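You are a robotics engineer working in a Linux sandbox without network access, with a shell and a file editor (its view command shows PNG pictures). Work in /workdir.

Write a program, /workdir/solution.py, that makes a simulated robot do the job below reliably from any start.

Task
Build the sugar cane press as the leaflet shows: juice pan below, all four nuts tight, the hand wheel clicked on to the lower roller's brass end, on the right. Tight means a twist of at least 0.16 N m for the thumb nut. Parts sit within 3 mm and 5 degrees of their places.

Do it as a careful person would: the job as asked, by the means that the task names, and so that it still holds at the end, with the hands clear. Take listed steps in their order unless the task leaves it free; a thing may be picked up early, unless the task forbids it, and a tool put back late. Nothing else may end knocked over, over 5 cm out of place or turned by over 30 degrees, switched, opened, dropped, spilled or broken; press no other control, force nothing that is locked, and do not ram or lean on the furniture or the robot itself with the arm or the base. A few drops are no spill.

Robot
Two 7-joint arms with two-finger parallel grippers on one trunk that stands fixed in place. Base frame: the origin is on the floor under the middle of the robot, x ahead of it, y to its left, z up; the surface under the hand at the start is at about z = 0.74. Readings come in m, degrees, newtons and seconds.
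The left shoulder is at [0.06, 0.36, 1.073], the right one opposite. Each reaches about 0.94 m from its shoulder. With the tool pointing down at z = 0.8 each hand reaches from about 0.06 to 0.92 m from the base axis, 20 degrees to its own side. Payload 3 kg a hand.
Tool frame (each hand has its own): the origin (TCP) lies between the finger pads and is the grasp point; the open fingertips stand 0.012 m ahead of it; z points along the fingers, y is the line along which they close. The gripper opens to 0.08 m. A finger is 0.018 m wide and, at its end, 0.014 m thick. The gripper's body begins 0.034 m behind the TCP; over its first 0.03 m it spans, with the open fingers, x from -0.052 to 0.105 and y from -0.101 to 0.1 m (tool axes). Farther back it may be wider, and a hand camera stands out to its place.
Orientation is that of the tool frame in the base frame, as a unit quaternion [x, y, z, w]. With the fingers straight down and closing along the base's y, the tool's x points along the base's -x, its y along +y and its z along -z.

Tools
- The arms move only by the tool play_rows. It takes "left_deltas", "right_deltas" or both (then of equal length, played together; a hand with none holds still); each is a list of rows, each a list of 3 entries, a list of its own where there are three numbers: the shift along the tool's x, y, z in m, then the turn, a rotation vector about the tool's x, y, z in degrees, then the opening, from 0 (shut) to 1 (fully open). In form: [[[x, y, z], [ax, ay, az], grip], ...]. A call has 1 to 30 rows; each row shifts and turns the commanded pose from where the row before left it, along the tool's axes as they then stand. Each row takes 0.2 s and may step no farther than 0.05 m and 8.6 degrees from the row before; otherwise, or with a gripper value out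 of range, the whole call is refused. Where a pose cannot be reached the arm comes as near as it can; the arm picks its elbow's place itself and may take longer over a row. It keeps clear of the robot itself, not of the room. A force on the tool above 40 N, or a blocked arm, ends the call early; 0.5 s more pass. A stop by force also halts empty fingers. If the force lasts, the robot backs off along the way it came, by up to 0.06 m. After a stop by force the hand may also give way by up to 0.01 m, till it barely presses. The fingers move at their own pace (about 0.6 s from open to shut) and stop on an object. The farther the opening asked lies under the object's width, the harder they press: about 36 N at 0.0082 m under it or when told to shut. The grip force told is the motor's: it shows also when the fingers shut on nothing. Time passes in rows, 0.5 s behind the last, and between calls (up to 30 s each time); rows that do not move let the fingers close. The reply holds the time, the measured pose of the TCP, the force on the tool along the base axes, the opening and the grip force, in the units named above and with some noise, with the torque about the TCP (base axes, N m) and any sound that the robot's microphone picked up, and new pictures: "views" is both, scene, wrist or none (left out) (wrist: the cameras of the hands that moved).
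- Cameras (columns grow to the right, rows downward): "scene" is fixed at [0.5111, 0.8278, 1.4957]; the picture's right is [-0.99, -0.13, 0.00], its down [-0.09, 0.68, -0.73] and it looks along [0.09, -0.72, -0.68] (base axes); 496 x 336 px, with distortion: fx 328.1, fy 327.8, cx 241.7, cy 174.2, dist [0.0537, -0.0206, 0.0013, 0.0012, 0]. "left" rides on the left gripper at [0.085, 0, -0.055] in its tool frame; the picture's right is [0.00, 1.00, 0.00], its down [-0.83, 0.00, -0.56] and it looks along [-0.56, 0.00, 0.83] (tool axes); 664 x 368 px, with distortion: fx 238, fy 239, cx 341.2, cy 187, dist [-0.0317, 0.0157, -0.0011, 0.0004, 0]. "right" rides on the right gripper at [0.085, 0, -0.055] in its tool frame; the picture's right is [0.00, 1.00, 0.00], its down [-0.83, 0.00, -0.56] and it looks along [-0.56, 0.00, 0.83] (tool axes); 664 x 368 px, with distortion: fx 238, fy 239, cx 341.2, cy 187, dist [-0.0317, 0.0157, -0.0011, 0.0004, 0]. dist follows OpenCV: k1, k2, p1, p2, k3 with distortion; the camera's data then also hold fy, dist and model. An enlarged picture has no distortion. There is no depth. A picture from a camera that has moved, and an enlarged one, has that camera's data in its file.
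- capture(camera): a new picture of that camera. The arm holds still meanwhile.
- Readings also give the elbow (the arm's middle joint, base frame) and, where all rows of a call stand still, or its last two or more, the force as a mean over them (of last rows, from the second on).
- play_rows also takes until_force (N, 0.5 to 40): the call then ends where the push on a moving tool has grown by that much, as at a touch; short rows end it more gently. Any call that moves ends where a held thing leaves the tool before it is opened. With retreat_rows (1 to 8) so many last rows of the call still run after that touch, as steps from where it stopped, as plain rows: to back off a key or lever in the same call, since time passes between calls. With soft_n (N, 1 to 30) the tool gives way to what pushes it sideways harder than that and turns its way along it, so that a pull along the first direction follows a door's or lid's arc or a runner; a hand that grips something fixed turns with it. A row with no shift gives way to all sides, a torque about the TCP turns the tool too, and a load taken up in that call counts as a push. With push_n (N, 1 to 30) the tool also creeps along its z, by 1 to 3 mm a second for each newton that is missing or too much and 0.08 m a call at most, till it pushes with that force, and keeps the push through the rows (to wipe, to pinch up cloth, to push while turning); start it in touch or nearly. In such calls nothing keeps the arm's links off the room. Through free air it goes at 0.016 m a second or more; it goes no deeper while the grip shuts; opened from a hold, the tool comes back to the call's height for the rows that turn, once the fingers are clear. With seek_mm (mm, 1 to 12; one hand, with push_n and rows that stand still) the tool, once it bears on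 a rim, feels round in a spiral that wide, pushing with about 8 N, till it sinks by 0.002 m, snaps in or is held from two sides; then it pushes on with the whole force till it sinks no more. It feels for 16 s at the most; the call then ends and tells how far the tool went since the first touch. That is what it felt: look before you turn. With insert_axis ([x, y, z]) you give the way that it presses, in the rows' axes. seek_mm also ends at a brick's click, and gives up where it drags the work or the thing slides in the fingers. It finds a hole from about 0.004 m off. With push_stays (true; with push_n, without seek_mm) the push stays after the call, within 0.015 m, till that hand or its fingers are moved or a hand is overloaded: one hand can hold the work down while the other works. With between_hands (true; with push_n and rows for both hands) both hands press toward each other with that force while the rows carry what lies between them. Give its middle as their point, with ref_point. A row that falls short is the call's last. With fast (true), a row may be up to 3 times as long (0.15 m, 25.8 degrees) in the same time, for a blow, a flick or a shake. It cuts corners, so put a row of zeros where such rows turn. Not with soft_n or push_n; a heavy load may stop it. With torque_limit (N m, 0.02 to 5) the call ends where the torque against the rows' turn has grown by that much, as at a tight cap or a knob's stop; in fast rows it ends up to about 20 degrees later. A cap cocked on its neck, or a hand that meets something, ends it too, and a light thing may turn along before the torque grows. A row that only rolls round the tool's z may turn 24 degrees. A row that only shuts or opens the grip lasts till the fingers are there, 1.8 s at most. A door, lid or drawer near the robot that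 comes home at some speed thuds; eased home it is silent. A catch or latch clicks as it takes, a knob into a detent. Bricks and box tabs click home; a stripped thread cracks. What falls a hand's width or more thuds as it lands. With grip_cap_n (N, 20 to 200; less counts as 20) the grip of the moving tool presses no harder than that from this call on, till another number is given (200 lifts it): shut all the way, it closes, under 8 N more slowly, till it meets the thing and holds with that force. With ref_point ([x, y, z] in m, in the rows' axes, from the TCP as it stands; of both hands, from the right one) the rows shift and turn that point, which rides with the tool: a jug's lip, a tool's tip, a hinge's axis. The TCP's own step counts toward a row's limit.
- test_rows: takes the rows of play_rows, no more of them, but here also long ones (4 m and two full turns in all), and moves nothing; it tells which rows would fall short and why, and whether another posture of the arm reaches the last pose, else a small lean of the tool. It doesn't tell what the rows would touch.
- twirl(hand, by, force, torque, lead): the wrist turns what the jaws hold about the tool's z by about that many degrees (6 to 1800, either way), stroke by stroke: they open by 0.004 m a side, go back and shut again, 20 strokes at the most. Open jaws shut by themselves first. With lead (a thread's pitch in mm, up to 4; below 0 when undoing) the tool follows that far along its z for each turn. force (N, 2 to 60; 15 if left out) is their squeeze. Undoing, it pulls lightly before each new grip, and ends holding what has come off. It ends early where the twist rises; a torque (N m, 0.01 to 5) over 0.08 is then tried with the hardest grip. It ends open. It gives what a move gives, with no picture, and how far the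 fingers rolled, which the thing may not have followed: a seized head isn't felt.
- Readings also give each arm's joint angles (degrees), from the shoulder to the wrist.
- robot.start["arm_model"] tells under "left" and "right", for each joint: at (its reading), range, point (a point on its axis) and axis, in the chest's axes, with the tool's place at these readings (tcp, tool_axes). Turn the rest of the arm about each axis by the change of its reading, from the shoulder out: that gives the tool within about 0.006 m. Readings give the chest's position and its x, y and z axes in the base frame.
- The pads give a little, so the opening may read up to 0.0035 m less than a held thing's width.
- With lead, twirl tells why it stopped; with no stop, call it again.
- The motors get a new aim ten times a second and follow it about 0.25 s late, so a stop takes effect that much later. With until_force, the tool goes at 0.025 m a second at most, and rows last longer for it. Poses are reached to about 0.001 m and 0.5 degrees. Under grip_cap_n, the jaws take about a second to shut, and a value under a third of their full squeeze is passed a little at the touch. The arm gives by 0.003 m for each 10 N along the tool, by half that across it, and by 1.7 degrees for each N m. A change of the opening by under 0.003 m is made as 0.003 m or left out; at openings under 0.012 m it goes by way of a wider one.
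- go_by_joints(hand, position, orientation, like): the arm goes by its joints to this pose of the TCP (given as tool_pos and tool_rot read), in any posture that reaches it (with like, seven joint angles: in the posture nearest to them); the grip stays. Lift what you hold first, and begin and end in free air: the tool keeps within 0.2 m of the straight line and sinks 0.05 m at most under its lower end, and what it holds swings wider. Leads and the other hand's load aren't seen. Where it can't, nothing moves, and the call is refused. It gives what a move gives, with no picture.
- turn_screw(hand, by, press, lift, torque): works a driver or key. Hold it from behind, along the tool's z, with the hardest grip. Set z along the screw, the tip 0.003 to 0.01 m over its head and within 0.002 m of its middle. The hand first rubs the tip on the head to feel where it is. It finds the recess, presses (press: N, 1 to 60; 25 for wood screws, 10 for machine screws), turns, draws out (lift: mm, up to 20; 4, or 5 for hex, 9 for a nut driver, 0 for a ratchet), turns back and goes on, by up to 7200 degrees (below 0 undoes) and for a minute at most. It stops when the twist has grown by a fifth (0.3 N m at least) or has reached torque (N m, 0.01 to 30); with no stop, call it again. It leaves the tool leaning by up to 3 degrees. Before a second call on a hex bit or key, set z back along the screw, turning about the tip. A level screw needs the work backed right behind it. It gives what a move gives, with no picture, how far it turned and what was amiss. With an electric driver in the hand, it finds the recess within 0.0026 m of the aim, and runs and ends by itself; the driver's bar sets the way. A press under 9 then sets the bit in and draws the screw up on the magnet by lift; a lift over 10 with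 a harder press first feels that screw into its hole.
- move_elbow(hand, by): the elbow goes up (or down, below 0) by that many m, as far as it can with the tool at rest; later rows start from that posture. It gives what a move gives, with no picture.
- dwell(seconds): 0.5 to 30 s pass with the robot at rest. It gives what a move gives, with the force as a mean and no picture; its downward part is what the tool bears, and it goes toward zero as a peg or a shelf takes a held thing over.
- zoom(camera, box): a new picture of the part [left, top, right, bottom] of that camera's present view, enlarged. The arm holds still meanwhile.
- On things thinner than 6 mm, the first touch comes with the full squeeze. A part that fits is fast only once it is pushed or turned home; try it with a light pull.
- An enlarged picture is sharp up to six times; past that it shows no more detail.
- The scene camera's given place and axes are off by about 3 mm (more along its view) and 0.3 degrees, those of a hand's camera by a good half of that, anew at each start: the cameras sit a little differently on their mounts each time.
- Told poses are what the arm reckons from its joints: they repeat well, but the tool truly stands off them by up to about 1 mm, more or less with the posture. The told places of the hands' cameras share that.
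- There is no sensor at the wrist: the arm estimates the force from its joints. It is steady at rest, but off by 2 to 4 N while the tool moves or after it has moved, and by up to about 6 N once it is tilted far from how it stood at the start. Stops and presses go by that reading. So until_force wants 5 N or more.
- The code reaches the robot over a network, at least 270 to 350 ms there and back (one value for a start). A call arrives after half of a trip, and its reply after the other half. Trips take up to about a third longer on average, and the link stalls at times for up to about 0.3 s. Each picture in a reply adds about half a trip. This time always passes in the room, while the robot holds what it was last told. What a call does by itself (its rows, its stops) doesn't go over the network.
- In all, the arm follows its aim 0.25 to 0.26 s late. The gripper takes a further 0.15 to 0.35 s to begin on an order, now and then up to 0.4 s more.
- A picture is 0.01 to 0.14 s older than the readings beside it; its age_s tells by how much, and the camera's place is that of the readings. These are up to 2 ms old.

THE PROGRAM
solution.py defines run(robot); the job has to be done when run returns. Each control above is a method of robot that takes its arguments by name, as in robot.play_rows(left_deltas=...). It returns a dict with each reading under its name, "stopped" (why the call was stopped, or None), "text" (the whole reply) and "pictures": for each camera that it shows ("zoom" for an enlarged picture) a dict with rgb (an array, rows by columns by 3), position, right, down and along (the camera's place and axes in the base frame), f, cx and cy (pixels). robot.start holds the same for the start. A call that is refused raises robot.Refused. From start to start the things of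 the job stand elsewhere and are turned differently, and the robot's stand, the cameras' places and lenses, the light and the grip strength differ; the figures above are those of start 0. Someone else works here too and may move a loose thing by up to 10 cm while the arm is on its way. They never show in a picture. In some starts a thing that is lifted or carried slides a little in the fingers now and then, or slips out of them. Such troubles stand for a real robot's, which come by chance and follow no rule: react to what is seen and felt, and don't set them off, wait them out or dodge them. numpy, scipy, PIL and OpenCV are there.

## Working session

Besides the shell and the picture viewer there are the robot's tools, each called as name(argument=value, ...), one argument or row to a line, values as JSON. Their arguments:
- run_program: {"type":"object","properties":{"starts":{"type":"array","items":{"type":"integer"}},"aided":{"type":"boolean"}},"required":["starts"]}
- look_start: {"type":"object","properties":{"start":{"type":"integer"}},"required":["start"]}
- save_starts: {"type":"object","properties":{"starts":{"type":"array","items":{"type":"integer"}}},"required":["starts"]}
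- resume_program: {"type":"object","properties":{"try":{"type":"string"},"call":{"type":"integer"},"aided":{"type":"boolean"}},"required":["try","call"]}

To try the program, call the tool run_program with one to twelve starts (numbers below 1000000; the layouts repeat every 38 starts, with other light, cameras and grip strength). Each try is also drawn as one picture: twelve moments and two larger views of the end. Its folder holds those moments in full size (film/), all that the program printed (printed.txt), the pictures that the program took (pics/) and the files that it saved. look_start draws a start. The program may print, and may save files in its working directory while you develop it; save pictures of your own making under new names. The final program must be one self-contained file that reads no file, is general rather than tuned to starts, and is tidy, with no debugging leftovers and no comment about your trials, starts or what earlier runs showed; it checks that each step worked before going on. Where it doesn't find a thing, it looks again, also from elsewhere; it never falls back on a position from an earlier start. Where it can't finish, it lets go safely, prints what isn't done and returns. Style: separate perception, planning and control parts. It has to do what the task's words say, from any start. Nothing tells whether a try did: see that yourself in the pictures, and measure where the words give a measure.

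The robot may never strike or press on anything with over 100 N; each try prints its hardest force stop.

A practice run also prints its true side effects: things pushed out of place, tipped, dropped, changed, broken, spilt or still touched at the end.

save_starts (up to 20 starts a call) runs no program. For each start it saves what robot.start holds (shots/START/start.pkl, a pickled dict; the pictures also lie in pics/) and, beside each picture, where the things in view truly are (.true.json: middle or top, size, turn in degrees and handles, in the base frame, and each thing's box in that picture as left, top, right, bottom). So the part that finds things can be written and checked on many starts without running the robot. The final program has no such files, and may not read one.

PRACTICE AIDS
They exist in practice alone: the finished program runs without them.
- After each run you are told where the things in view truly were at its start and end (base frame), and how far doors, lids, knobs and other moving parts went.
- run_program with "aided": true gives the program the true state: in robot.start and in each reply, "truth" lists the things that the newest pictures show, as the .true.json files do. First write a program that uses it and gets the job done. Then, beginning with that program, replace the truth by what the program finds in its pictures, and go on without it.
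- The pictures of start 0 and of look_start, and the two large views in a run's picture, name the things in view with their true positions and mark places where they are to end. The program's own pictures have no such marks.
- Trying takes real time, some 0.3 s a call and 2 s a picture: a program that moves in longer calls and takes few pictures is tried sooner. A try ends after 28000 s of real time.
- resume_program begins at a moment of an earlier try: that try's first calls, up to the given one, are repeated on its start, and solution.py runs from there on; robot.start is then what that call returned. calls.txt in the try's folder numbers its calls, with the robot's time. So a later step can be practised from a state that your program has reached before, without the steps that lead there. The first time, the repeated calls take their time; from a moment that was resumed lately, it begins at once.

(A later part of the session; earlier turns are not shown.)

```bash
cd /workdir && sed -n 401,800p src/d_planning.py
```

```text
        self.holder_turned = False
        self.strangers = np.zeros((0, 4))  # balls round things that have no part in the job
        self.ground = np.zeros((0, 3))     # middles of patches of the table top

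    def loose(self, kind=None):
        return [thing for thing in self.things if not thing.seated and kind in (None, thing.kind)]

    def outlines(self, *without):
        """A group of balls for each known thing."""
        fixed = [carry_balls(pose, kind.balls)
                 for kind, pose in ((FRAME, self.frame), (LEAFLET, self.leaflet)) if pose is not None]
        stands = [carry_balls(pose, STANDS[kind]) for kind, pose in self.stands.items()]
        return fixed + stands + [thing.balls() for thing in self.things if thing not in without]

    def room(self, *without):
        wall = np.inf if self.leaflet is None else self.leaflet[0, 3] + 0.19
        return Room(np.vstack([self.strangers] + self.outlines(*without)), wall)

    def is_on_table(self, point):
        x, y, _ = carry(inverse(self.frame), point)
        abreast = self.ground[np.abs(self.ground[:, 1] - point[1]) < 0.25, 0]
        behind_edge = point[0] > abreast.min() - GROUND_STEP / 2 if len(abreast) else x > -0.42
        return behind_edge and x < 0.28 and abs(y) < 0.8 and (abs(x) > 0.088 or abs(y) > 0.085)

    def is_backdrop(self, tool, thing):
        """Whether the hand's camera would see a part, even a tall one, against the table."""
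        eye = (tool @ CAMERA)[:3, 3]
        top = np.array([*thing.position[:2], TABLE + min(thing.kind.length, 0.085)])
        return self.is_on_table(top + (top - eye) * (top[2] - TABLE) / max(eye[2] - top[2], 0.01))

    def missing(self):
        return [kind for kind in LOOSE_KINDS if sum(thing.kind is kind for thing in self.things) < kind.count]

    def add(self, finds):
        """Takes in new finds. Of two in one place, or of too many of a kind, the surer ones stay."""
        things = [thing for thing in self.things if thing.seated]
        for thing in sorted(self.loose() + finds, key=lambda thing: -thing.sureness):
            wanted = sum(other.kind is thing.kind for other in things) < thing.kind.count
            if wanted and not any(distance(thing.pose, other.pose) < 0.45 * (thing.kind.size + other.kind.size)
                                  for other in things if not other.seated):
                things.append(thing)
        self.things = things

    def note_stands(self):
        for thing in self.loose():
            if thing.kind in STANDS and abs(thing.position[2] - TABLE - thing.kind.rests[0][2, 3]) < 0.002:
                self.stands[thing.kind] = shift(*thing.position) @ turn(Z, bearing_of(thing.pose[:3, 1]) - 90)

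    def has_ground(self, point):
        return np.linalg.norm((self.ground - point)[:, :2], axis=1).min(initial=1.0) < 2 * GROUND_STEP

    def free_spots(self, radius, spacing, near, *without):
        """Middles of free circles on the table.

        The roomy ones near a place come first, as far as they are within both arms' reach and well away from the edge.
        """
        def on_ground(points, reach):
            return cKDTree(self.ground).query_ball_point(points, reach,
                                                         return_length=True) / np.pi * (GROUND_STEP / reach) ** 2

        points = self.ground[on_ground(self.ground, radius) > 0.9]
        clearance = cKDTree(self.room(*without).balls[:, :2]).query(points[:, :2])[0] - radius
        farthest = np.hypot(points[:, 0] - 0.06, np.abs(points[:, 1]) + 0.36)
        merit = (np.minimum(clearance, 0.07) - 0.05 * np.linalg.norm(points - near, axis=1)
                 - 0.2 * np.clip(farthest - 0.74, 0, 0.2) + 0.12 * on_ground(points, 0.1))
        merit[(clearance < 0.012) | (np.linalg.norm(points - self.frame[:3, 3], axis=1) < 0.15 + radius)] = -np.inf
        while merit.max(initial=-np.inf) > -np.inf:
            point = points[np.argmax(merit)]
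            merit[np.linalg.norm(points - point, axis=1) < spacing] = -np.inf
            yield point


@dataclass
class Stance:
    """A hand on a part, with a measure of how awkward that is."""
    side: str
    cost: float
    part: np.ndarray
    tool: np.ndarray
    short: float       # how far before that pose the hand has to stop
    posture: Posture   # of the arm before it goes in

    @property
    def outer(self):
        return self.posture.tool


@dataclass
class Transfer:
    """A part is taken and brought to its seat or to another place."""
    thing: Thing
    grip: Grip
    take: Stance
    put: Stance
    cost: float
    to_seat: bool = False

    @property
    def load(self):
        return Load(self.thing.kind, inverse(self.grip.pose), self.grip.width)


@dataclass
class Drag:
    """A part slides over the table under a fingertip; the wheel slides, or turns with its holder, pinched by its rim."""
    thing: Thing
    press: Stance
    opening: float
    motion: np.ndarray   # of hand and part, in the base frame


def way_in(room, tool, opening, entry, most_short):
    """How far before its pose the hand must stop on its way in (or None), and the least gap till there."""
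    length = np.linalg.norm(entry)
    near = np.arange(0, most_short + 0.001, 0.004)
    gap, short = 1.0, None
    for left in np.concatenate([np.linspace(near[-1], length, 5)[1:], near[::-1]]):
        here = room.hand_gap(moved(tool, entry * left / length), opening)
        if here < WORK_MARGIN:
            break
        gap, short = min(gap, here), left if left <= near[-1] else None
    return short, gap


def all_round(point, lays):
    return [shift(*point) @ turn(Z, heading) @ lay for lay in lays for heading in range(0, 360, 30)]


def by_cost(options):
    return sorted(options, key=lambda option: option.cost)


class Planner:
    """Chooses the hand, the grip and, where a part can't go straight to its seat, a detour."""

    def __init__(self, arms, scene):
        self.arms, self.scene = arms, scene
        self.failed = []   # stances that went wrong

    # ---- Where a hand can be ----

    def stances(self, room, part, tool, opening, entry, most_short=0.0):
        """The hands that can come in along the entry to a tool pose."""
        lean = angle_between(-Z, tool[:3, 2])
        arms = {side: arm for side, arm in self.arms.items() if lean < 80 and arm.may_reach(tool)}
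        short, gap = way_in(room, tool, opening, entry, most_short) if arms else (None, 0.0)
        for side, arm in arms.items() if short is not None else ():
            failures = sum(1 if distance(other.tool, tool) < 0.01 and swing(other.tool, tool) < 10 else 0.5
                           for other in self.failed if other.side == side and distance(other.tool, tool) < 0.05)
            inner = failures < 2 and arm.reach_afresh(moved(tool, entry * short / np.linalg.norm(entry)))
            outer = inner and arm.reach(moved(tool, entry), inner.joints, rounds=15)
            if outer and min(room.wrist_gap(inner), room.wrist_gap(outer)) > 0.006:
                cost = max(arm.strain(inner), arm.strain(outer)) + lean / 60 + 0.005 / gap + short * 20 + 2 * failures
                yield Stance(side, cost + 2 * abs(tool[2, 1]), part, tool, short, outer)

    def table_stances(self, room, kind, parts, grip):
        tools = [part @ grip.pose for part in parts]
        slant = 0.6 if kind in (*ROLLERS, WHEEL) else 0.3   # how steeply the jaws may close
        return by_cost(stance for part, tool in zip(parts, tools)
                       if abs(tool[2, 1]) < slant and (part[2, 2] > 0.85 or not grip.hangs)
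                       for stance in self.stances(room, part, tool, grip.width + JAW_ROOM, way_up(kind, tool)))

    def takes(self, room, thing, grip):
        parts = [thing.pose @ symmetry for symmetry in HANDLING[thing.kind].symmetries]
        return self.table_stances(room, thing.kind, parts, grip)

    def seat_stances(self, room, kind, seat, grip):
        handling = HANDLING[kind]
        parts = [self.scene.frame @ seat @ symmetry for symmetry in handling.symmetries if grip.seats]
        return by_cost(stance for part in parts for stance in self.stances(
            room, part, part @ grip.pose, grip.width + RELEASE_ROOM, handling.entry, handling.short))

    def holds(self, room, thing):
        """The grips with which a part can be taken, the handy ones first, each with its stances."""
        options = ((grip, self.takes(room, thing, grip)) for grip in HANDLING[thing.kind].grips)
        return ((grip, takes) for grip, takes in options if takes)

    # ---- Transfers ----

    def can_carry(self, room, transfer):
        """Whether the hand gets to the part, and with it to the other end, directly or by way of the open air."""
        arm, start, end = self.arms[transfer.take.side], transfer.take.posture, transfer.put.posture
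        width, load = transfer.grip.width, transfer.load
        return any(ways_home(arm, room, start, width, load)) and (
            any(routes(arm, room, start.joints, start.tool, end.tool, width, load))
                                                                  or any(ways_home(arm, room, end, width, load)))

    def best_transfer(self, room, thing, holds, puts_for, busy_side=None, to_beat=np.inf):
        """The easiest way to take a part and bring it to one of the stances that its grip allows, or None."""
        best = None
        for grip, takes in holds:
            if 2 * grip.awkwardness + GOOD_ENOUGH > to_beat:
                break
            options = [Transfer(thing, grip, take, put,
                                grip.awkwardness + take.cost + put.cost + 0.3 * (take.side != busy_side)
                                + abs(take.posture.joints[6] - put.posture.joints[6]) / 300)
                       for put in puts_for(grip) for take in takes if take.side == put.side]
            for option in by_cost(options)[:3]:
                if option.cost < to_beat and self.can_carry(room, option):
                    best, to_beat = option, option.cost
        return best

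    def seating(self, things, seat, busy_side=None):
        """A transfer that takes one of the parts straight to the seat, or None."""
        best = None
        for thing in things:
            room = self.scene.room(thing)
            puts_for = functools.partial(self.seat_stances, room, thing.kind, seat)
            best = self.best_transfer(room, thing, self.holds(room, thing), puts_for,
                                      busy_side, best.cost if best else np.inf) or best
        return best and replace(best, to_seat=True)

    def seat_visit(self, kind, seat):
        """A transfer with nothing to carry, for a part that is in its seat; or None."""
        room = self.scene.room()
        options = [Transfer(Thing(kind, put.part), grip, put, put, grip.awkwardness + put.cost, True)
                   for grip in HANDLING[kind].grips for put in self.seat_stances(room, kind, seat, grip)]
        return next(iter(by_cost(options)), None)

    def places(self, kind, lays, near, *without):
        """Groups of poses in which a part can be set down; for the wheel, its holder comes first."""
        if kind is WHEEL and kind in self.scene.stands:
            yield from ([self.scene.stands[kind] @ turn(Z, end)] for end in (0, 180))
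        spots = self.scene.free_spots(np.linalg.norm(kind.balls[:, :3], axis=1).max(), 0.06, near, *without)
        yield from (all_round(point, lays) for point in itertools.islice(spots, 12 if lays else 0))

    def relays(self, thing, lays, least=0.0):
        """A few transfers that take a part to roomy places, at least that far from where it is."""
        room = self.scene.room(thing)
        holds = list(self.holds(room, thing))
        transfers = (self.best_transfer(room, thing, holds,
                                        functools.partial(self.table_stances, room, thing.kind, parts))
                     for parts in self.places(thing.kind, lays, thing.position, thing)
                     if distance(parts[0], thing.pose) >= least)
        return itertools.islice(filter(None, transfers), 4 if holds else 0)

    def handovers(self, thing, seat):
        """Transfers to any place, however tight, where a hand that can seat the part can take it."""
        kind, room, handling = thing.kind, self.scene.room(thing), HANDLING[thing.kind]
        holds = list(self.holds(room, thing))
        seatings = [(grip, {put.side for put in self.seat_stances(room, kind, seat, grip)}) for grip in handling.grips]
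        seatings = [(grip, sides) for grip, sides in seatings if sides]
        for point in self.scene.free_spots(kind.size / 2, 0.03, thing.position, thing) if holds and seatings else ():
            parts = [part for part in all_round(point, handling.lays[:1]) if room.part_gap(kind, part) > 0.008 and any(
                take.side in sides for grip, sides in seatings for take in self.takes(room, Thing(kind, part), grip))]
            yield from filter(None, [self.best_transfer(room, thing, holds,
                                                        functools.partial(self.table_stances, room, kind, parts))])

    def set_downs(self, side, load, near):
        """Stances in which a hand can get rid of what it holds, if need be with the part just over the table."""
        handling, room = HANDLING[load.kind], self.scene.room()
        grip = Grip(inverse(load.pose), load.width, 0)
        for lift, lays in itertools.product((0, 0.01), (handling.lays, handling.halfway, load.kind.rests[1:])):
            for parts in self.places(load.kind, [moved(lay, Z * lift) for lay in lays], near):
                yield from [stance for stance in self.table_stances(room, load.kind, parts, grip)
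                            if stance.side == side][:2]

    # ---- Drags ----

    def presses(self, room, thing):
        """Ways to put the shut fingers, or one of the open ones, on top of a part: (stance, opening)."""
        top, found = carry(thing.pose, thing.kind.corners)[:, 2].max(), []
        for touch, heading, tilt, finger in itertools.product(
                HANDLING[thing.kind].touches, range(0, 360, 15), (0, 15, -15, 30, -30, 45), (0, -1, 1)):
            tool, opening = pointing(heading, tilt), 0.078 * abs(finger)
            tip = tool[:3, :3] @ (-0.009 * np.sign(tilt), finger * (opening / 2 + 0.007), 0.012)
            tool = placed(tool, carry(thing.pose, touch) * (1, 1, 0) + Z * top - tip)
            if room.hand_gap(tool, opening) > WORK_MARGIN:
                found += [(stance, opening) for stance in self.stances(room, thing.pose, tool, opening, Z * HOVER)]
        return found

    def pinches(self, room, thing):
        """Ways to take a lying wheel by its rim, between two spokes: (stance, opening)."""
        opening, spots = 2 * RIM_TUBE + 0.008, [turn(Y, angle)[:3, 2] * RIM for angle in range(30, 360, 60)]
        tools = [placed(pointing(bearing_of(point - thing.position) + side * 90, tilt),
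                        (*point[:2], max(point[2], TABLE + 0.018)))
                 for point in carry(thing.pose, spots) for side in SIDES
                 for tilt in both_ways(0, 15, 30) if abs(thing.pose[2, 1]) > 0.7]
        return [(stance, opening) for tool in tools
                for stance in self.stances(room, thing.pose, tool, opening, Z * HOVER)]

    def drags(self, thing, is_goal):
        """Drags to places, well apart, where the part meets a test; the short ones first. A tall part goes only lengthwise."""
        kind, room, ends = thing.kind, self.scene.room(thing), []
        presses = sorted((self.pinches if kind is WHEEL else self.presses)(room, thing),
                         key=lambda press: press[0].cost + 5 * press[1])
        margin, height = min(room.part_gap(kind, thing.pose) - 0.0003, WORK_MARGIN), 2 * (thing.position[2] - TABLE)
        ways = [(turn(Z, bearing_of(thing.pose[:3, 0]) + angle)[:3, 0], presses) for angle in np.arange(0, 360, 7.5)
                if kind is WHEEL or height * abs(np.sin(np.radians(angle))) < 0.0225]
        for length in np.arange(0.01, 0.2, 0.01):
            ways = [(way, [(press, opening) for press, opening in presses
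                           if room.hand_gap(moved(press.tool, way * length), opening) > WORK_MARGIN])
                    for way, presses in ways
                    if presses and room.part_gap(kind, moved(thing.pose, way * length)) >= margin]
            for way, presses in ways:
                spare = Thing(kind, moved(thing.pose, way * (length - 0.005)))   # the part may lag behind the finger
                is_new = all(distance(spare.pose, end) > 0.015 for end in ends)
                if presses and is_new and self.scene.has_ground(spare.position) and is_goal(room, spare):
                    drags = (Drag(thing, press, opening, shift(*way * length)) for press, opening in presses)
                    for drag in itertools.islice((drag for drag in drags if self.can_drag(room, drag)), 1):
                        ends.append(spare.pose)
                        yield drag

    def swivels(self, thing):
        """Drags that turn the wheel by the top of its rim, and its holder with it; that is done only once."""
        holder, room = self.scene.stands.get(thing.kind), self.scene.room(thing)
        if thing.kind is WHEEL and holder is not None and distance(holder, thing.pose) < 0.01 and not self.scene.holder_turned:
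            motions = [holder @ turn(Z, angle) @ inverse(holder) for angle in both_ways(14, 22)]
            drags = (Drag(thing, take, grip.width + JAW_ROOM, motion) for motion in motions
                     for grip, takes in self.holds(room, thing) if grip.hangs for take in takes)
            yield from (drag for drag in drags if self.can_drag(room, drag))

    def can_drag(self, room, drag):
        press, arm, end = drag.press, self.arms[drag.press.side], drag.motion @ drag.press.tool
        poses = glide(press.outer, press.tool) + glide(press.tool, end) + glide(end, moved(end, Z * HOVER))
        return (follow(arm, room, press.posture.joints, poses, drag.opening, WORK_MARGIN, None, 5) is not None
                and any(ways_home(arm, room, press.posture, drag.opening, None)))

    def remoteness(self, thing):
        return min(np.linalg.norm(thing.position - arm.shoulder) for arm in self.arms.values())

    # ---- Detours ----

    @staticmethod
    def after(move, test):
        """What a test gives with the part where the move would leave it."""
        thing, pose = move.thing, move.thing.pose
        thing.pose = move.motion @ pose if isinstance(move, Drag) else settled(thing.kind, move.put.part)
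        outcome = test()
        thing.pose = pose
        return outcome

    def blockers(self, kind, seat):
        """The loose parts that stand in the way of taking or seating a part of this kind, fewest first."""
        loose, groups = self.scene.loose(), []
        bare = self.scene.room(*loose)
        rooms = {other: Room(other.balls(), bare.wall) for other in loose}
        for thing, grip in itertools.product(self.scene.loose(kind), HANDLING[kind].grips):
            puts = self.seat_stances(bare, kind, seat, grip)[:4]
            for take, put in itertools.product(self.takes(bare, thing, grip)[:4], puts or [None]):
                tools = [take.tool, moved(take.tool, Z * HOVER / 2)] + ([moved(put.tool, Z * put.short)] if put else [])
                group = [other for other in loose if other is not thing and (
                    min(rooms[other].hand_gap(tool, grip.width + JAW_ROOM) for tool in tools) < WORK_MARGIN
                    or rooms[other].part_gap(kind, self.scene.frame @ seat) < 0.001)]
                direct = put and put.side == take.side
                groups.append((not direct, len(group) + (WHEEL in [other.kind for other in group]), take.cost, group))
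        return list(dict.fromkeys(thing for *_, group in sorted(groups, key=lambda entry: entry[:3])
                                  for thing in group))

    def next_move(self, kind, seat, busy_side=None):
        """The transfer to the seat; failing that, the plainest move that makes one possible; or None."""
        things, handling = self.scene.loose(kind), HANDLING[kind]

        def seats():
            return self.seating(things, seat, busy_side)

        def nears(thing):
            return seats() or any(self.after(move, seats) for move in self.relays(thing, handling.lays))

        def turns(thing):
            return (move for move in self.relays(thing, handling.halfway) if self.after(move, lambda: nears(thing)))

        def detours(thing):
            toppled = thing.pose[2, 2] < 0.9
            drags = itertools.islice(self.drags(thing, lambda room, part: any(self.holds(room, part))), 8)
            slides = (move for move in itertools.chain(self.swivels(thing), drags)
                      if self.after(move, lambda: nears(thing) or (toppled and any(turns(thing)))))
            return itertools.chain(turns(thing), slides) if toppled else itertools.chain(slides, turns(thing))

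        def moves():
            yield seats()
            yield from (move for thing in things
                        for move in self.relays(thing, handling.lays) if self.after(move, seats))
            yield from (move for thing in things for move in detours(thing))
            clearings = [move for other in self.blockers(kind, seat)[:3]
                         for move in itertools.islice(self.relays(other, HANDLING[other.kind].lays, least=0.08), 2)]
            yield from (move for move in clearings if self.after(move, seats))
            yield from (move for thing in things if thing.pose[2, 2] > 0.9
                        for move in self.handovers(thing, seat) if self.after(move, seats))
            for gain, thing in itertools.product((0.08, 0.05, 0.02, 0.008), things):
                if self.remoteness(thing) > 0.85:
                    yield from self.drags(thing, lambda room,
                                          part: self.remoteness(part) < self.remoteness(thing) - gain)
            yield from clearings
            for gain, thing in itertools.product((0.05, 0.02), things):
                yield from self.drags(thing, lambda room, part: room.elbow_room(part) > room.elbow_room(thing) + gain)

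        return next(filter(None, moves()), None)
```

```bash
cd /workdir && cat src/e_control.py
```

```text
# ============================================================================
# Control
# ============================================================================

FULL_OPENING = 0.08
EMPTY = 0.0012    # shut fingers that read less than this hold nothing
TOUCH = 7.0       # newtons at which a careful move stops
OPEN_AIR = 1.04   # the height above which the arm may swing freely


class Trouble(Exception):
    """A step went wrong; the job looks again and has another go."""


class Slip(Trouble):
    """A part slipped in the fingers or out of them, which says nothing against the plan."""


def rows_through(poses, opening):
    steps = [inverse(last) @ pose for last, pose in zip(poses, poses[1:])]
    grip = float(np.clip(opening / FULL_OPENING, 0, 1))
    return [[step[:3, 3].tolist(), rotation_vector(step).tolist(), grip] for step in steps]


class Hand:
    """Drives one arm with its gripper and its camera."""

    def __init__(self, robot, side, arm):
        self.robot, self.side, self.arm = robot, side, arm
        self.lens = robot.start["pictures"][side]
        self.sounds = ""
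        self.read(robot.start)
        self.aim = self.pose            # the pose that the motors were last told
        self.opening = self.width       # as last asked for
        self.load = None
        self.correction = np.eye(4)     # from the camera's told place to its true one
        self.wood = None                # the table's tone in this camera
        self.frame = None               # the frame's pose as this hand sees it

    def read(self, reply):
        self.pose = shift(*reply[self.side + "_tool_pos"])
        self.pose[:3, :3] = Rotation.from_quat(reply[self.side + "_tool_rot"]).as_matrix()
        self.joints = np.array(reply[self.side + "_joint angles"], float)
        self.force = np.array(reply[self.side + "_force"])
        self.width = reply[self.side + "_grip_width"]
        self.sounds += str(reply.get("heard") or "")

    def order(self, control, **arguments):
        """Calls one of the robot's controls and checks the hold; tells why the call was stopped, if it was."""
        try:
            reply = control(**arguments)
        except self.robot.Refused as refusal:
            raise Trouble(f"the robot refused an order: {refusal}") from None
        self.read(reply)
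        load = self.load
        if load and abs(self.width - load.width) > min(0.005, load.width / 2):
            self.aim, self.load = self.pose, replace(load, width=self.width) if self.width > EMPTY else None
            raise Slip(f"the {load.kind.name} slipped")
        return reply["stopped"] or ""

    def send_rows(self, poses, **options):
        return self.order(self.robot.play_rows,
                          **{self.side + "_deltas": rows_through([self.aim] + poses, self.opening)}, **options)

    # ---- Moving ----

    def play(self, poses, **options):
        """Goes through the poses; tells why it stopped early, if it did."""
        strides = []
        for last, pose in zip([self.aim] + poses, poses):
            count = 1 + int(max(distance(last, pose) / 0.047, swing(last, pose) / 8.3))
            strides += [blend(last, pose, (index + 1) / count) for index in range(count)]
        while strides:
            batch, strides = strides[:30], strides[30:]
            stopped = self.send_rows(batch, **options)
            if stopped or distance(batch[-1], self.pose) > 0.008 or swing(batch[-1], self.pose) > 3:
                self.aim = self.pose
                return stopped or "it fell short"
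            # The readings scatter round the aim, so they correct it only by a part.
            self.aim = batch[-1] if strides else blend(batch[-1], self.pose, 0.2)
        return ""

    def run_through(self, poses):
        stopped = self.play(poses)
        if stopped:
            raise Trouble(f"the {self.side} hand did not get through: {stopped}")

    def move(self, *poses, stride=0.03):
        """Goes in straight lines from pose to pose, with a halt at each corner."""
        legs = [glide(start, end, stride=stride)[1::2] + [end] for start, end in zip((self.aim,) + poses, poses)]
        self.run_through([pose for leg in legs for pose in leg][:-1])

    def feel(self, pose, force=TOUCH, stride=0.005):
        """Moves slowly toward a pose; tells whether it touched something on the way."""
        return bool(self.play(glide(self.aim, pose, stride=stride)[1::2], until_force=force))

    def nudge(self, step):
        """Shifts the aim by a small step, whether or not the tool can follow; the arm's give makes a force of it."""
        poses = [moved(self.aim, step * part / 3) for part in (1, 2, 3)]
        self.aim = self.pose if self.send_rows(poses) else poses[-1]

    def seek(self, direction, reach):
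        """Presses lightly that way and feels round for a hole."""
        self.send_rows([self.aim] * 5, push_n=7, seek_mm=1000 * reach,
                       insert_axis=(direction @ self.pose[:3, :3]).tolist())
        self.aim = self.pose

    def set_opening(self, opening):
        self.opening = opening
        self.play([self.aim])

    def rest(self):
        self.order(self.robot.dwell, seconds=0.5)

    def twirl(self, **options):
        stopped = self.order(self.robot.twirl, hand=self.side, **options)
        self.aim, self.opening = self.pose, self.width
        return stopped

    # ---- Going round things ----

    def take_first(self, ways):
        """Goes along the first of the ways that the robot says it can follow; tells whether there was one."""
        for poses, _ in itertools.islice(ways, 4):
            rows = rows_through([self.aim] + poses[::-1][::len(poses) // 30 + 1][::-1], self.opening)
            if "would fall short" not in self.robot.test_rows(**{self.side + "_deltas": rows})["text"]:
                self.run_through(poses[1::2])
                return True
        return False

    def travel(self, pose, room):
        """Goes to a pose, if need be changing the arm's posture in the open air; tells whether it found a way."""
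        arm, opening = self.arm, max(self.width, self.opening)
        if self.take_first(routes(arm, room, self.joints, self.aim, pose, opening, self.load)):
            return True
        goal = arm.reach_afresh(pose)
        way_back, home = next(ways_home(arm, room, goal, opening, self.load) if goal else iter(()), (None, None))
        if home is None:
            return False
        if not self.take_first(ways_home(arm, room, replace(home, joints=self.joints, tool=self.aim),
                                         opening, self.load)):
            self.play(glide(self.aim, moved(self.aim, Z * max(OPEN_AIR + 0.02 - self.aim[2, 3], 0)))[1::2])
        if self.pose[2, 3] < OPEN_AIR:
            return False
        self.order(self.robot.go_by_joints, hand=self.side, position=home.tool[:3, 3].tolist(),
                   orientation=Rotation.from_matrix(home.tool[:3, :3]).as_quat().tolist(), like=home.joints.tolist())
        self.aim = self.pose
        return self.take_first(itertools.chain([(way_back[-2::-1] + [pose], goal)],
                                               routes(arm, room, self.joints, self.aim, pose, opening, self.load)))

    # ---- Looking ----

    def view(self, points=None):
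        """A picture of all that the camera sees, or an enlarged one round the points."""
        height, width = self.lens["rgb"].shape[:2]
        limits = np.array([0, 0, width, height])
        if points is not None:
            local = carry(inverse(self.pose @ CAMERA), points)
            pixels = local[:, :2] / np.maximum(local[:, 2:], 0.01) * self.lens["f"] + (self.lens["cx"], self.lens["cy"])
            pixels = np.clip(pixels, 0, (width, height))
            middle, half = (pixels.max(axis=0) + pixels.min(axis=0)) / 2, np.maximum(np.ptp(pixels, axis=0) / 2 + 18,
                                                                                     55)
            limits = np.clip(np.concatenate([middle - half, middle + half]), 0, (width, height) * 2)
        picture = self.robot.zoom(camera=self.side, box=[int(limit) for limit in limits])["pictures"]["zoom"]
        if self.wood is None:
            self.wood = table_tone(picture["rgb"])
        return View(picture, self.correction, self.wood, self.width)
```

```bash
cd /workdir && sed -n 1,300p src/f_job.py
```

```text
# ============================================================================
# The job
# ============================================================================

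ATTEMPTS = 30   # moves and tries that one step may take


class Hands:
    """The two hands; one has the table while the other waits out of its way."""

    def __init__(self, robot, arms, scene):
        self.both = {side: Hand(robot, side, arm) for side, arm in arms.items()}
        self.scene = scene
        self.busy = None

    def go(self, hand, pose):
        if not hand.travel(pose, self.scene.room()):
            raise Trouble(f"there is no free way for the {hand.side} hand")

    def go_to_any(self, hand, poses):
        """Goes to the first of the poses that is easy to get to; tells whether there was one."""
        room = self.scene.room()
        for pose in poses:
            posture = hand.arm.may_reach(pose) and room.hand_gap(pose, hand.width) > 0.02 and hand.arm.reach_afresh(pose)
            if posture and hand.arm.strain(posture) < 1.2 and room.wrist_gap(posture) > 0.02 and hand.travel(pose, room):
                return True
        return False

    def park(self, hand):
        side = np.sign(hand.arm.shoulder[1])
        self.go(hand, placed(pointing(-side * 45), hand.arm.shoulder + (0.28, side * 0.28, 0.02)))

    def use(self, side):
        hand = self.both[side]
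        if self.busy is not hand:
            self.park(next(other for other in self.both.values() if other is not hand))
            self.busy = hand
        return hand

    def use_near(self, point):
        return self.use(self.busy.side if abs(point[1]) < 0.08 else "left" if point[1] > 0 else "right")


class Scout:
    """Takes the cameras round and keeps the scene up to date."""

    def __init__(self, hands, scene):
        self.hands, self.scene = hands, scene

    # ---- The first look ----

    def find_frame(self):
        for side, x, y in (("left", 0.66, 0.08), ("right", 0.66, -0.10), ("left", 0.55, 0.35), ("right", 0.55, -0.35)):
            hand = self.hands.use(side)
            finds = search(hand.view(), [FRAME]) if self.hands.go_to_any(hand, viewpoints((x, y, TABLE), 0.47)) else []
            if finds:
                pose = max(finds, key=lambda find: find.sureness).pose
                self.scene.frame = pose if pose[0, 0] > 0 else pose @ turn(Z, 180)
                return
        raise Trouble("the press frame is not in sight")

    def calibrate(self, hand):
        """Fits the camera's seat and the frame's pose to close views of the empty frame."""
        frame, views = self.scene.frame, []
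        side = np.sign(hand.arm.shoulder[1])
        for headings, tilts, height in (((180, 170 * -side), (38, 25), 0.187),
                                        ((-90 * side, -120 * side), (5, 20), 0.12),
                                        ((0, 40 * side, -40 * side), (20, 5, -10), 0.12)):
            if self.hands.go_to_any(hand, viewpoints(carry(frame, (0, 0, height)), 0.36 - height, tilts, headings, 4)):
                hand.rest()
                views.append(hand.view(carry(frame, FRAME.corners)))
        result = fit(views, FRAME.solids, frame, (0.004, 0.004, 0, 0, 0, 1), (0.006, 0.003, 0.0015, 0.001),
                     camera_freedom=(0.0015,) * 3 + (0.2,) * 3)
        if result.score < 0.4:
            raise Trouble("the frame does not match its pictures")
        hand.correction = hand.correction @ result.correction
        hand.frame = self.scene.frame = result.pose

    def survey(self):
        scene, views = self.scene, []
        self.find_frame()
        for side in sorted(self.hands.both, key=lambda side: side != self.hands.busy.side):
            hand = self.hands.use(side)
            self.calibrate(hand)
            for x, y in ((0.03, 0.10), (-0.05, 0.33)):
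                if self.hands.go_to_any(hand, viewpoints(carry(scene.frame, (x, np.sign(hand.arm.shoulder[1]) * y, 0)),
                                                         0.41)):
                    views.append(hand.view())
        if not views:
            raise Trouble("the hands get to no view of the table")
        scene.leaflet = locate_leaflet(views, scene.frame)
        for view in views:
            scene.add([thing for thing in search(self.masked(view), LOOSE_KINDS) if scene.is_on_table(thing.position)])
        scene.note_stands()
        scene.ground, scene.strangers = read_ground(views, scene.frame, scene.outlines())

    def masked(self, view, things=(), margin=0.004):
        """The view with the leaflet's drawings and these things left out."""
        if self.scene.leaflet is not None:
            view.hide(carry(self.scene.leaflet, LEAFLET.corners), 0.004)
        for thing in things:
            for corners, _ in thing.kind.solids:
                view.hide(carry(thing.pose, corners), margin)
        return view

    # ---- Looking again ----

    def close_views(self, thing):
        """Pictures of a part from two sides, as far as a hand gets there."""
        hand, scene, length = self.hands.use_near(thing.position), self.scene, thing.kind.length
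        room, across = scene.room(thing), bearing_of(thing.pose[:3, 0]) + 90 * (thing.kind not in (*ROLLERS, WHEEL))
        headings = sorted(range(-180, 180, 30), key=lambda heading: abs(np.sin(np.radians(heading - across))))
        twins = [other for other in scene.loose(thing.kind) if distance(other.pose, thing.pose) > 0.018]
        for _ in range(2):
            poses = [pose for span in (0.15 + 0.7 * length, 0.29)
                     for pose in viewpoints(thing.position, span, (-12, 8, 28, 45), headings, 6)
                     if room.lets_see(pose, thing)]
            if self.hands.go_to_any(hand, sorted(poses, key=lambda pose: not scene.is_backdrop(pose, thing))):
                yield self.masked(hand.view(thing.position + box(*[(-0.8 * length, 0.8 * length)] * 2, (0, 0))),
                                  twins, 0)
                headings = [heading for heading in headings if abs(wrap(heading - lean_and_heading(hand.pose)[1])) > 50]

    def examine(self, thing, trust=0.0):
        """Puts in the place of a guess what close looks show there."""
        scene = self.scene
        scene.things += [thing] * (thing not in scene.things)
        try:
            views = list(self.close_views(thing))
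        finally:
            scene.things.remove(thing)
        found = views and recognise(views, thing.kind, thing.pose, trust)
        if found and scene.is_on_table(found.position):
            scene.add([found])

    def sees_in_seat(self, kind, seat):
        pose = self.scene.frame @ seat
        hand, room = self.hands.use_near(pose[:3, 3]), self.scene.room()
        headings = (90, 120, 60, 150) if seat[1, 3] < 0 else (-90, -120, -60, -150)   # with the table behind it
        poses = (tool for tool in viewpoints(pose[:3, 3], 0.24, (-12, 8, 28), headings + HEADINGS)
                 if room.lets_see(tool, Thing(kind, pose)))
        return self.hands.go_to_any(hand, poses) and is_present(hand.view(carry(pose, kind.corners)), kind, pose, 0.15)

    def lookouts(self, place):
        """Wide views of the table: round one place first, then of all of it from several sides."""
        points = [carry(self.scene.frame, (x, side * y, 0))
                  for x, y in ((0.03, 0.10), (-0.05, 0.33), (-0.25, 0.12), (0.02, 0.58)) for side in SIDES]
        points.sort(key=lambda point: (point[1] * place[1] < 0, np.linalg.norm(point - place)))
        for headings in (HEADINGS, HEADINGS[::-1], HEADINGS[5:]):
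            for point in [np.array([*place[:2], TABLE])] + points:
                hand = self.hands.use_near(point)
                if self.hands.go_to_any(hand, viewpoints(point, 0.36, headings=headings)):
                    yield hand.view()

    def look_again(self, place):
        """Looks round a place, and on from there till every part is accounted for."""
        scene, tried = self.scene, []
        for view in self.lookouts(place):
            scene.things = [thing for thing in scene.things if thing.seated or not is_gone(view, thing)]
            for kind in scene.missing():
                ground = table_mask(view) * (1 - self.masked(view, scene.things).hidden)
                finds = [Thing(kind, pose)
                         for pose in rough_finds(view, kind, ground, kind.rests) if scene.is_on_table(pose[:3, 3])]
                for find in finds[:3]:
                    if kind in scene.missing() and sum(distance(find.pose, other) < 0.025 for other in tried) < 2:
                        tried.append(find.pose)
                        self.examine(find)
            if not scene.missing():
                return


class Fitter:
    """Carries out the planner's moves and checks each of them."""

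    def __init__(self, hands, scout, scene):
        self.hands, self.scout, self.scene = hands, scout, scene
        self.stance = None     # the one that is being tried
        self.way_back = None   # the pose from which the hand went in, while it is in
        self.doubted = []      # poses at which the hand came for a part and did not see it

    def carry_out(self, move):
        """Makes a move; tells whether it brought a part to its seat."""
        if isinstance(move, Drag):
            self.drag(move)
            return False
        hand = self.take(move)
        if move.to_seat:
            {PAN: self.seat_pan, NUT: self.seat_nut, WHEEL: self.seat_wheel}.get(move.thing.kind,
                                                                                 self.seat_by_lowering)(hand, move)
        else:
            self.put_down(hand, move.put)
        return move.to_seat

    def go_in_at(self, hand, stance):
        self.stance = stance
        self.hands.go(hand, stance.outer)
        self.way_back = hand.aim

    def come_out(self, hand, way):
        hand.move(moved(hand.aim, way), stride=0.02 if hand.load else 0.03)
        self.way_back = None

    def back_off(self):
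        """Takes the hand out of a trouble, the way it came or else a little upward."""
        hand, pose = self.hands.busy, self.way_back
        self.way_back = None
        hand.feel(moved(hand.aim, Z * np.clip(OPEN_AIR - hand.aim[2, 3], 0.001, 0.04))
                  if pose is None else pose, 15, 0.01)

    # ---- On the table ----

    def approach(self, thing, stance, opening):
        """Goes over a part and looks at it from close by; gives the hand and its pose for where the part really lies."""
        hand, scene = self.hands.use(stance.side), self.scene
        hand.opening = opening
        self.go_in_at(hand, stance)
        view = hand.view()
        seen = confirm(view, thing.kind, thing.pose)
        if not seen or distance(seen.pose, thing.pose) > 0.012 or swing(seen.pose, thing.pose) > 6:
            # Where close looks have since found the part in the very same place, it is this view that is poor.
            seen = thing if any(distance(pose, thing.pose) < 0.003 for pose in self.doubted) else None
            self.doubted.append(thing.pose)
        gone = [other for other in scene.loose() if (seen is None if other is thing else is_gone(view, other))]
        if gone:
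            scene.things = [other for other in scene.things if other not in gone]
            raise Trouble(f"the {gone[-1].kind.name} is not where it was")
        tool, thing.pose = seen.pose @ inverse(thing.pose) @ stance.tool, seen.pose
        if scene.room(thing).hand_gap(tool, opening) < WORK_MARGIN / 3:
            raise Trouble(f"there is less room round the {thing.kind.name} than it seemed")
        scene.things.remove(thing)
        return hand, tool

    def take(self, transfer):
        kind, width = transfer.thing.kind, transfer.grip.width
        hand, tool = self.approach(transfer.thing, transfer.take, width + JAW_ROOM)
        hand.move(moved(tool, 0.6 * way_up(kind, tool)))
        if hand.feel(tool):
            raise Trouble(f"the hand touched something on its way to the {kind.name}")
        hand.set_opening(0)
        if abs(hand.width - width) > min(0.004, 0.75 * width):
            hand.set_opening(width + JAW_ROOM)
            raise Trouble(f"the fingers missed the {kind.name}")
        # The fingers centre the part between them; along them and across, it stays where it lay.
        hand.load = Load(kind, moved(transfer.load.pose, (inverse(hand.pose) @ tool)[:3, 3] * (1, 0, 1)), hand.width)
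        self.way_back = moved(hand.aim, Z * HOVER)
        self.come_out(hand, Z * HOVER)
        return hand

    def inspect_load(self, hand):
        """Finds from a picture how the part really lies in the fingers."""
        load = hand.load
        if load.kind not in (PAN, *ROLLERS):   # their polish mirrors too much for that
            pose = hand.pose @ load.pose
            load.pose = inverse(hand.pose) @ fit_in_hand(hand.view(carry(pose, load.kind.corners)), load.kind, pose)

    def tool_for(self, hand, part, stance):
        """The tool pose that puts the held part at a pose, from a fresh look; it may not be far from the planned one."""
        self.inspect_load(hand)
        tool = part @ inverse(hand.load.pose)
        if distance(tool, stance.tool) > 0.009 or swing(tool, stance.tool) > 10:
            raise Slip(f"the {hand.load.kind.name} has shifted in the fingers")
        return tool

    def let_go(self, hand, way_out):
        hand.load = None
        hand.set_opening(hand.width + RELEASE_ROOM + 0.001)
        self.come_out(hand, way_out)

    def put_down(self, hand, stance):
        kind = hand.load.kind
        self.go_in_at(hand, stance)
        tool = self.tool_for(hand, stance.part, stance)
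        hand.move(moved(tool, Z * 0.03))
        hand.feel(moved(tool, -Z * 0.006), stride=0.003)
        self.let_go(hand, way_up(kind, tool))
        self.scout.examine(Thing(kind, settled(kind, stance.part)), trust=0.4)

    def drag(self, drag):
        thing, scene = drag.thing, self.scene
        hand, tool = self.approach(thing, drag.press, drag.opening)
        hand.move(moved(tool, Z * 0.025))
        if thing.kind is WHEEL:
            hand.feel(tool)
            hand.set_opening(0)
            if abs(thing.pose[2, 1]) < 0.5:
                scene.stands[WHEEL], scene.holder_turned = drag.motion @ scene.stands[WHEEL], True
        else:
            hand.feel(moved(tool, -Z * 0.007), stride=0.003)
            if distance(hand.pose, tool) > 0.0045:
                raise Trouble(f"the fingertip missed the {thing.kind.name}")
            hand.nudge(Z * (hand.pose[2, 3] - 0.003 - hand.aim[2, 3]))
        self.way_back = drag.motion @ self.way_back
        hand.move(drag.motion @ hand.aim, stride=0.008)
        hand.set_opening(drag.opening)
        self.come_out(hand, Z * HOVER)
        self.scout.examine(Thing(thing.kind, drag.motion @ thing.pose), trust=0.4)

    # ---- In the press ----
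```

```bash
cd /workdir && sed -n 301,600p src/f_job.py
```

```text
    def tries(self, hand, transfer, offsets):
        """Brings the part before its seat and gives, from a fresh look for each try, the tool pose that seats it.

        The hand draws back between the tries. They end early where the part has caught hold.
        """
        name = hand.load.kind.name
        self.go_in_at(hand, transfer.put)
        for offset in offsets:
            tool = moved(self.tool_for(hand, self.seat_for(hand, transfer), transfer.put), offset)
            hand.move(moved(tool, HANDLING[hand.load.kind].entry))
            self.way_back = hand.aim
            yield tool
            if hand.feel(self.way_back, 15, 0.01):
                return
        raise Trouble(f"the {name} does not go to its seat")

    def seat_for(self, hand, transfer):
        """The part's seat as this hand sees the frame."""
        return hand.frame @ inverse(self.scene.frame) @ transfer.put.part

    def check_seat(self, hand, transfer):
        """Takes a picture of the seat and notes the part there, if it shows."""
        kind, seat = transfer.thing.kind, self.seat_for(hand, transfer)
        view = hand.view(carry(seat, kind.corners))
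        if not is_present(view, kind, seat):
            raise Trouble(f"the {kind.name} did not stay in its seat")
        self.scene.things.append(Thing(kind, transfer.put.part, seated=True))

    def lower(self, hand, transfer, gate, offsets):
        """Lowers the part to its seat. Where it lands on the gate, that high over the seat, it tries beside."""
        short = transfer.put.short
        for tool in self.tries(hand, transfer, offsets):
            hand.move(moved(tool, Z * (gate + 0.007)))
            hand.feel(moved(tool, Z * (short or -0.006)))
            if hand.pose[2, 3] - tool[2, 3] < (short + gate) / 2:
                break

    def seat_by_lowering(self, hand, transfer):
        entry = HANDLING[hand.load.kind].entry
        if hand.load.kind in BEARINGS:
            self.lower(hand, transfer, entry[2] - 0.018, [0.0009 * way for way in (0 * X, 0 * X, X, -X, Y, -Y)])
        else:
            self.lower(hand, transfer, ROLLER_RADIUS, [Y * across for across in both_ways(0, 0.002, 0.004)])
        self.let_go(hand, entry - Z * transfer.put.short)
        self.check_seat(hand, transfer)

    def seat_pan(self, hand, transfer):
        """Nothing guides the pan closely, so it is taken again and shifted till a picture shows it in its place."""
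        entry, seat, grip = HANDLING[PAN].entry, self.seat_for(hand, transfer), transfer.grip
        self.lower(hand, transfer, PEDESTAL_TOP - PLATE_TOP, [Y * across for across in both_ways(0, 0.002, 0.004)])
        for shifts_left in (3, 2, 1, 0):
            tool = hand.aim
            self.let_go(hand, entry)
            seen = fit_pan(hand.view(carry(seat, PAN.corners)), seat, hand.frame)
            miss = np.abs((seen - seat)[:3, 3] @ tool[:3, :3])   # along their closing line, the fingers know better
            if not shifts_left or (np.all(miss < (0.0016, 0.004, 0.0016)) and swing(seen, seat) < 2.5):
                break
            tool, self.way_back = seen @ grip.pose, hand.aim
            hand.move(moved(tool, Z * 0.03))
            hand.feel(tool)
            hand.set_opening(0)
            hand.move(moved(hand.aim, Z * 0.002), moved(seat @ grip.pose, Z * 0.002))
            hand.feel(moved(hand.aim, -Z * 0.006), stride=0.003)
        self.check_seat(hand, transfer)

    def seat_nut(self, hand, transfer):
        """Sets the nut on its stud, where it sinks a little before the thread begins, and runs it down tight."""
        for tool in self.tries(hand, transfer, [0 * X] * 3):
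            on_tip = moved(tool, Z * (STUD_TOP - CLAMP_TOP))
            hand.move(moved(on_tip, Z * 0.007))
            hand.feel(moved(on_tip, -Z * 0.011), stride=0.002)
            if on_tip[2, 3] - hand.pose[2, 3] < 0.003:
                hand.seek(-Z, 0.004)
            if 0.003 < on_tip[2, 3] - hand.pose[2, 3] < 0.009:
                break
        self.tighten(hand, transfer, hand.pose @ hand.load.pose @ transfer.grip.pose)

    def tighten(self, hand, transfer, start):
        """Runs the nut down its stud. The tool creeps off as it turns, so it is set back over the stud now and then."""
        hand.load, run = None, max(start[2, 3] - transfer.put.tool[2, 3], 0)
        for turns in np.arange(0, 13, 1.5):
            roll = turn(Z, bearing_of((inverse(start) @ hand.pose)[:3, 0]))
            centred = moved(start @ roll, -Z * min(turns * NUT_PITCH / 1000, run))
            if distance(centred, hand.pose) > 0.0018 or swing(centred, hand.pose) > 1.5:
                hand.set_opening(transfer.grip.width + JAW_ROOM)
                hand.move(centred)
            stopped = hand.twirl(by=540, force=15, torque=0.22, lead=NUT_PITCH)
            if "torque" in stopped or hand.width < EMPTY:
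                break
        if "torque" not in stopped:
            hand.set_opening(0)
            hand.load = replace(transfer.load, width=hand.width) if hand.width > EMPTY else None
            raise Trouble("the thumb nut does not come tight")
        hand.twirl(by=20, force=15, torque=0.3, lead=NUT_PITCH)
        self.come_out(hand, Z * 0.045)
        self.check_seat(hand, transfer)

    def tighten_again(self, transfer):
        """Goes to a nut that is on its stud already."""
        hand, start = self.hands.use(transfer.put.side), moved(transfer.put.tool, Z * 0.004)
        hand.opening = transfer.grip.width + JAW_ROOM
        self.go_in_at(hand, transfer.put)
        if hand.feel(start):
            raise Trouble("the hand touched something on its way to the thumb nut")
        self.tighten(hand, transfer, start)

    def seat_wheel(self, hand, transfer):
        """Slides the wheel on, pushes till it clicks, tries it with a pull and leaves the roller in the middle of its play."""
        for tool in self.tries(hand, transfer, [0.0015 * way for way in (0 * X, Z, -Z, X, -X)]):
            before_tip = moved(tool, Y * (SHOULDER - BRASS_END - 0.007))
            hand.move(before_tip)
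            idle = hand.force[1]
            hand.feel(moved(tool, Y * 0.004), stride=0.003)
            if hand.pose[1, 3] > tool[1, 3] - 0.008:
                break
            hand.move(before_tip, stride=0.005)
        for _ in range(3):
            far, near = self.push_till_click(hand, idle), self.pull_lightly(hand, idle)
            if near > far - 0.012:
                break
        else:
            raise Trouble("the hand wheel does not click on")
        for _ in range(20):
            if hand.pose[1, 3] > (near + far) / 2 - 0.0007:
                break
            hand.nudge(Y * (0.002 if hand.force[1] > idle + 2 else 0.001))
        self.let_go(hand, way_up(WHEEL, tool))
        self.check_seat(hand, transfer)

    @staticmethod
    def push_till_click(hand, idle):
        """Pushes harder and harder to the left; tells how far the tool got."""
        hand.sounds = ""
        for _ in range(25):
            if "snap" in hand.sounds or np.linalg.norm(hand.force) > 36:
                break
            hand.nudge(Y * (0.003 if idle - hand.force[1] < 15 else 0.0015))
        far = hand.pose[1, 3]
        hand.nudge(Y * (far - hand.aim[1, 3]))
        return far

    @staticmethod
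    def pull_lightly(hand, idle):
        """Pulls to the right till something holds, or past all play; tells how far the tool got."""
        start = hand.pose[1, 3]
        for _ in range(15):
            if hand.force[1] - idle > 9 or hand.pose[1, 3] < start - 0.014:
                break
            hand.nudge(Y * -0.002)
        return hand.pose[1, 3]


class Job:
    """Goes through the leaflet's steps and deals with what goes wrong."""

    def __init__(self, robot):
        chest = shift(*robot.start["chest position"])
        chest[:3, :3] = np.array(robot.start["chest axes"]).T
        arms = {side: Arm(model, chest) for side, model in robot.start["arm_model"].items()}
        self.scene = Scene()
        self.planner = Planner(arms, self.scene)
        self.hands = Hands(robot, arms, self.scene)
        self.scout = Scout(self.hands, self.scene)
        self.fitter = Fitter(self.hands, self.scout, self.scene)
        self.trouble_spot = None   # where something went wrong, till it has been looked at

    def attempt(self, action, *arguments):
        """What the action gives, or None where it ran into trouble."""
        fitter = self.fitter
        fitter.stance = None
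        try:
            return action(*arguments)
        except Trouble as trouble:
            print(f"Trouble: {trouble}.")
            if fitter.stance and not isinstance(trouble, Slip):
                self.planner.failed.append(fitter.stance)
        if self.hands.busy:
            self.trouble_spot = self.hands.busy.pose[:3, 3]
            with contextlib.suppress(Trouble):
                fitter.back_off()
        return None

    def survey(self):
        self.scout.survey()
        self.trouble_spot = self.scene.frame[:3, 3] if self.scene.missing() else None
        return True

    def unload(self):
        """Sets down what the hand still holds after a trouble."""
        hand = self.hands.busy
        if hand.load:
            stance = next(self.planner.set_downs(hand.side, hand.load, hand.pose[:3, 3]), None)
            if stance is None:
                raise Trouble(f"there is no place for the {hand.load.kind.name}")
            self.fitter.put_down(hand, stance)

    def adopt(self, kind, seat):
        """Accepts a lost part that turns out to be in its seat; a nut has to be tried first."""
        if kind is not NUT:
            self.scene.things.append(Thing(kind, self.scene.frame @ seat, seated=True))
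            return True
        transfer = self.planner.seat_visit(kind, seat)
        if transfer:
            self.fitter.tighten_again(transfer)
        return bool(transfer)

    def advance(self, kind, seat):
        """Makes the next move of a step. True: the part is in its seat; False: there is no way to get it there."""
        self.unload()
        if self.trouble_spot is not None or not self.scene.loose(kind):
            spot = self.hands.busy.pose[:3, 3] if self.trouble_spot is None else self.trouble_spot
            self.scout.look_again(spot)
            self.trouble_spot = None
            over_seat = np.linalg.norm((spot - carry(self.scene.frame, seat[:3, 3]))[:2]) < 0.1
            if over_seat and kind in self.scene.missing() and self.scout.sees_in_seat(kind, seat):
                return self.adopt(kind, seat)
        move = self.planner.next_move(kind, seat, self.hands.busy.side)
        if move is None:
            self.planner.failed.clear()
            for thing in self.scene.loose(kind):
                self.scout.examine(thing)
            move = self.planner.next_move(kind, seat, self.hands.busy.side)
        return move is not None and (self.fitter.carry_out(move) or None)

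    def insist(self, attempts, action, *arguments):
        """Repeats an action till it says yes or no."""
        outcomes = (self.attempt(action, *arguments) for _ in range(attempts))
        return next((outcome for outcome in outcomes if outcome is not None), False)

    def withdraw(self):
        """Leaves the table with empty hands; a part that has no place is lowered till it rests."""
        hand = self.hands.busy
        if hand and hand.load:
            self.attempt(self.unload)
        if hand and hand.load:
            hand.feel(placed(hand.aim, (*hand.aim[:2, 3], TABLE)))
            self.fitter.let_go(hand, Z * HOVER)
        if hand:
            self.hands.park(self.hands.busy)
        return True


def run(robot):
    job = Job(robot)
    steps = [(kind, seat) for kind, handling in HANDLING.items() for seat in handling.seats]
    if job.insist(3, job.survey):
        while steps and job.insist(ATTEMPTS, job.advance, *steps[0]):
            steps.pop(0)
            job.planner.failed.clear()
    job.insist(3, job.withdraw)
    print("Not fitted: " + ", ".join(kind.name for kind, _ in steps) if steps else "The press is built.")
```

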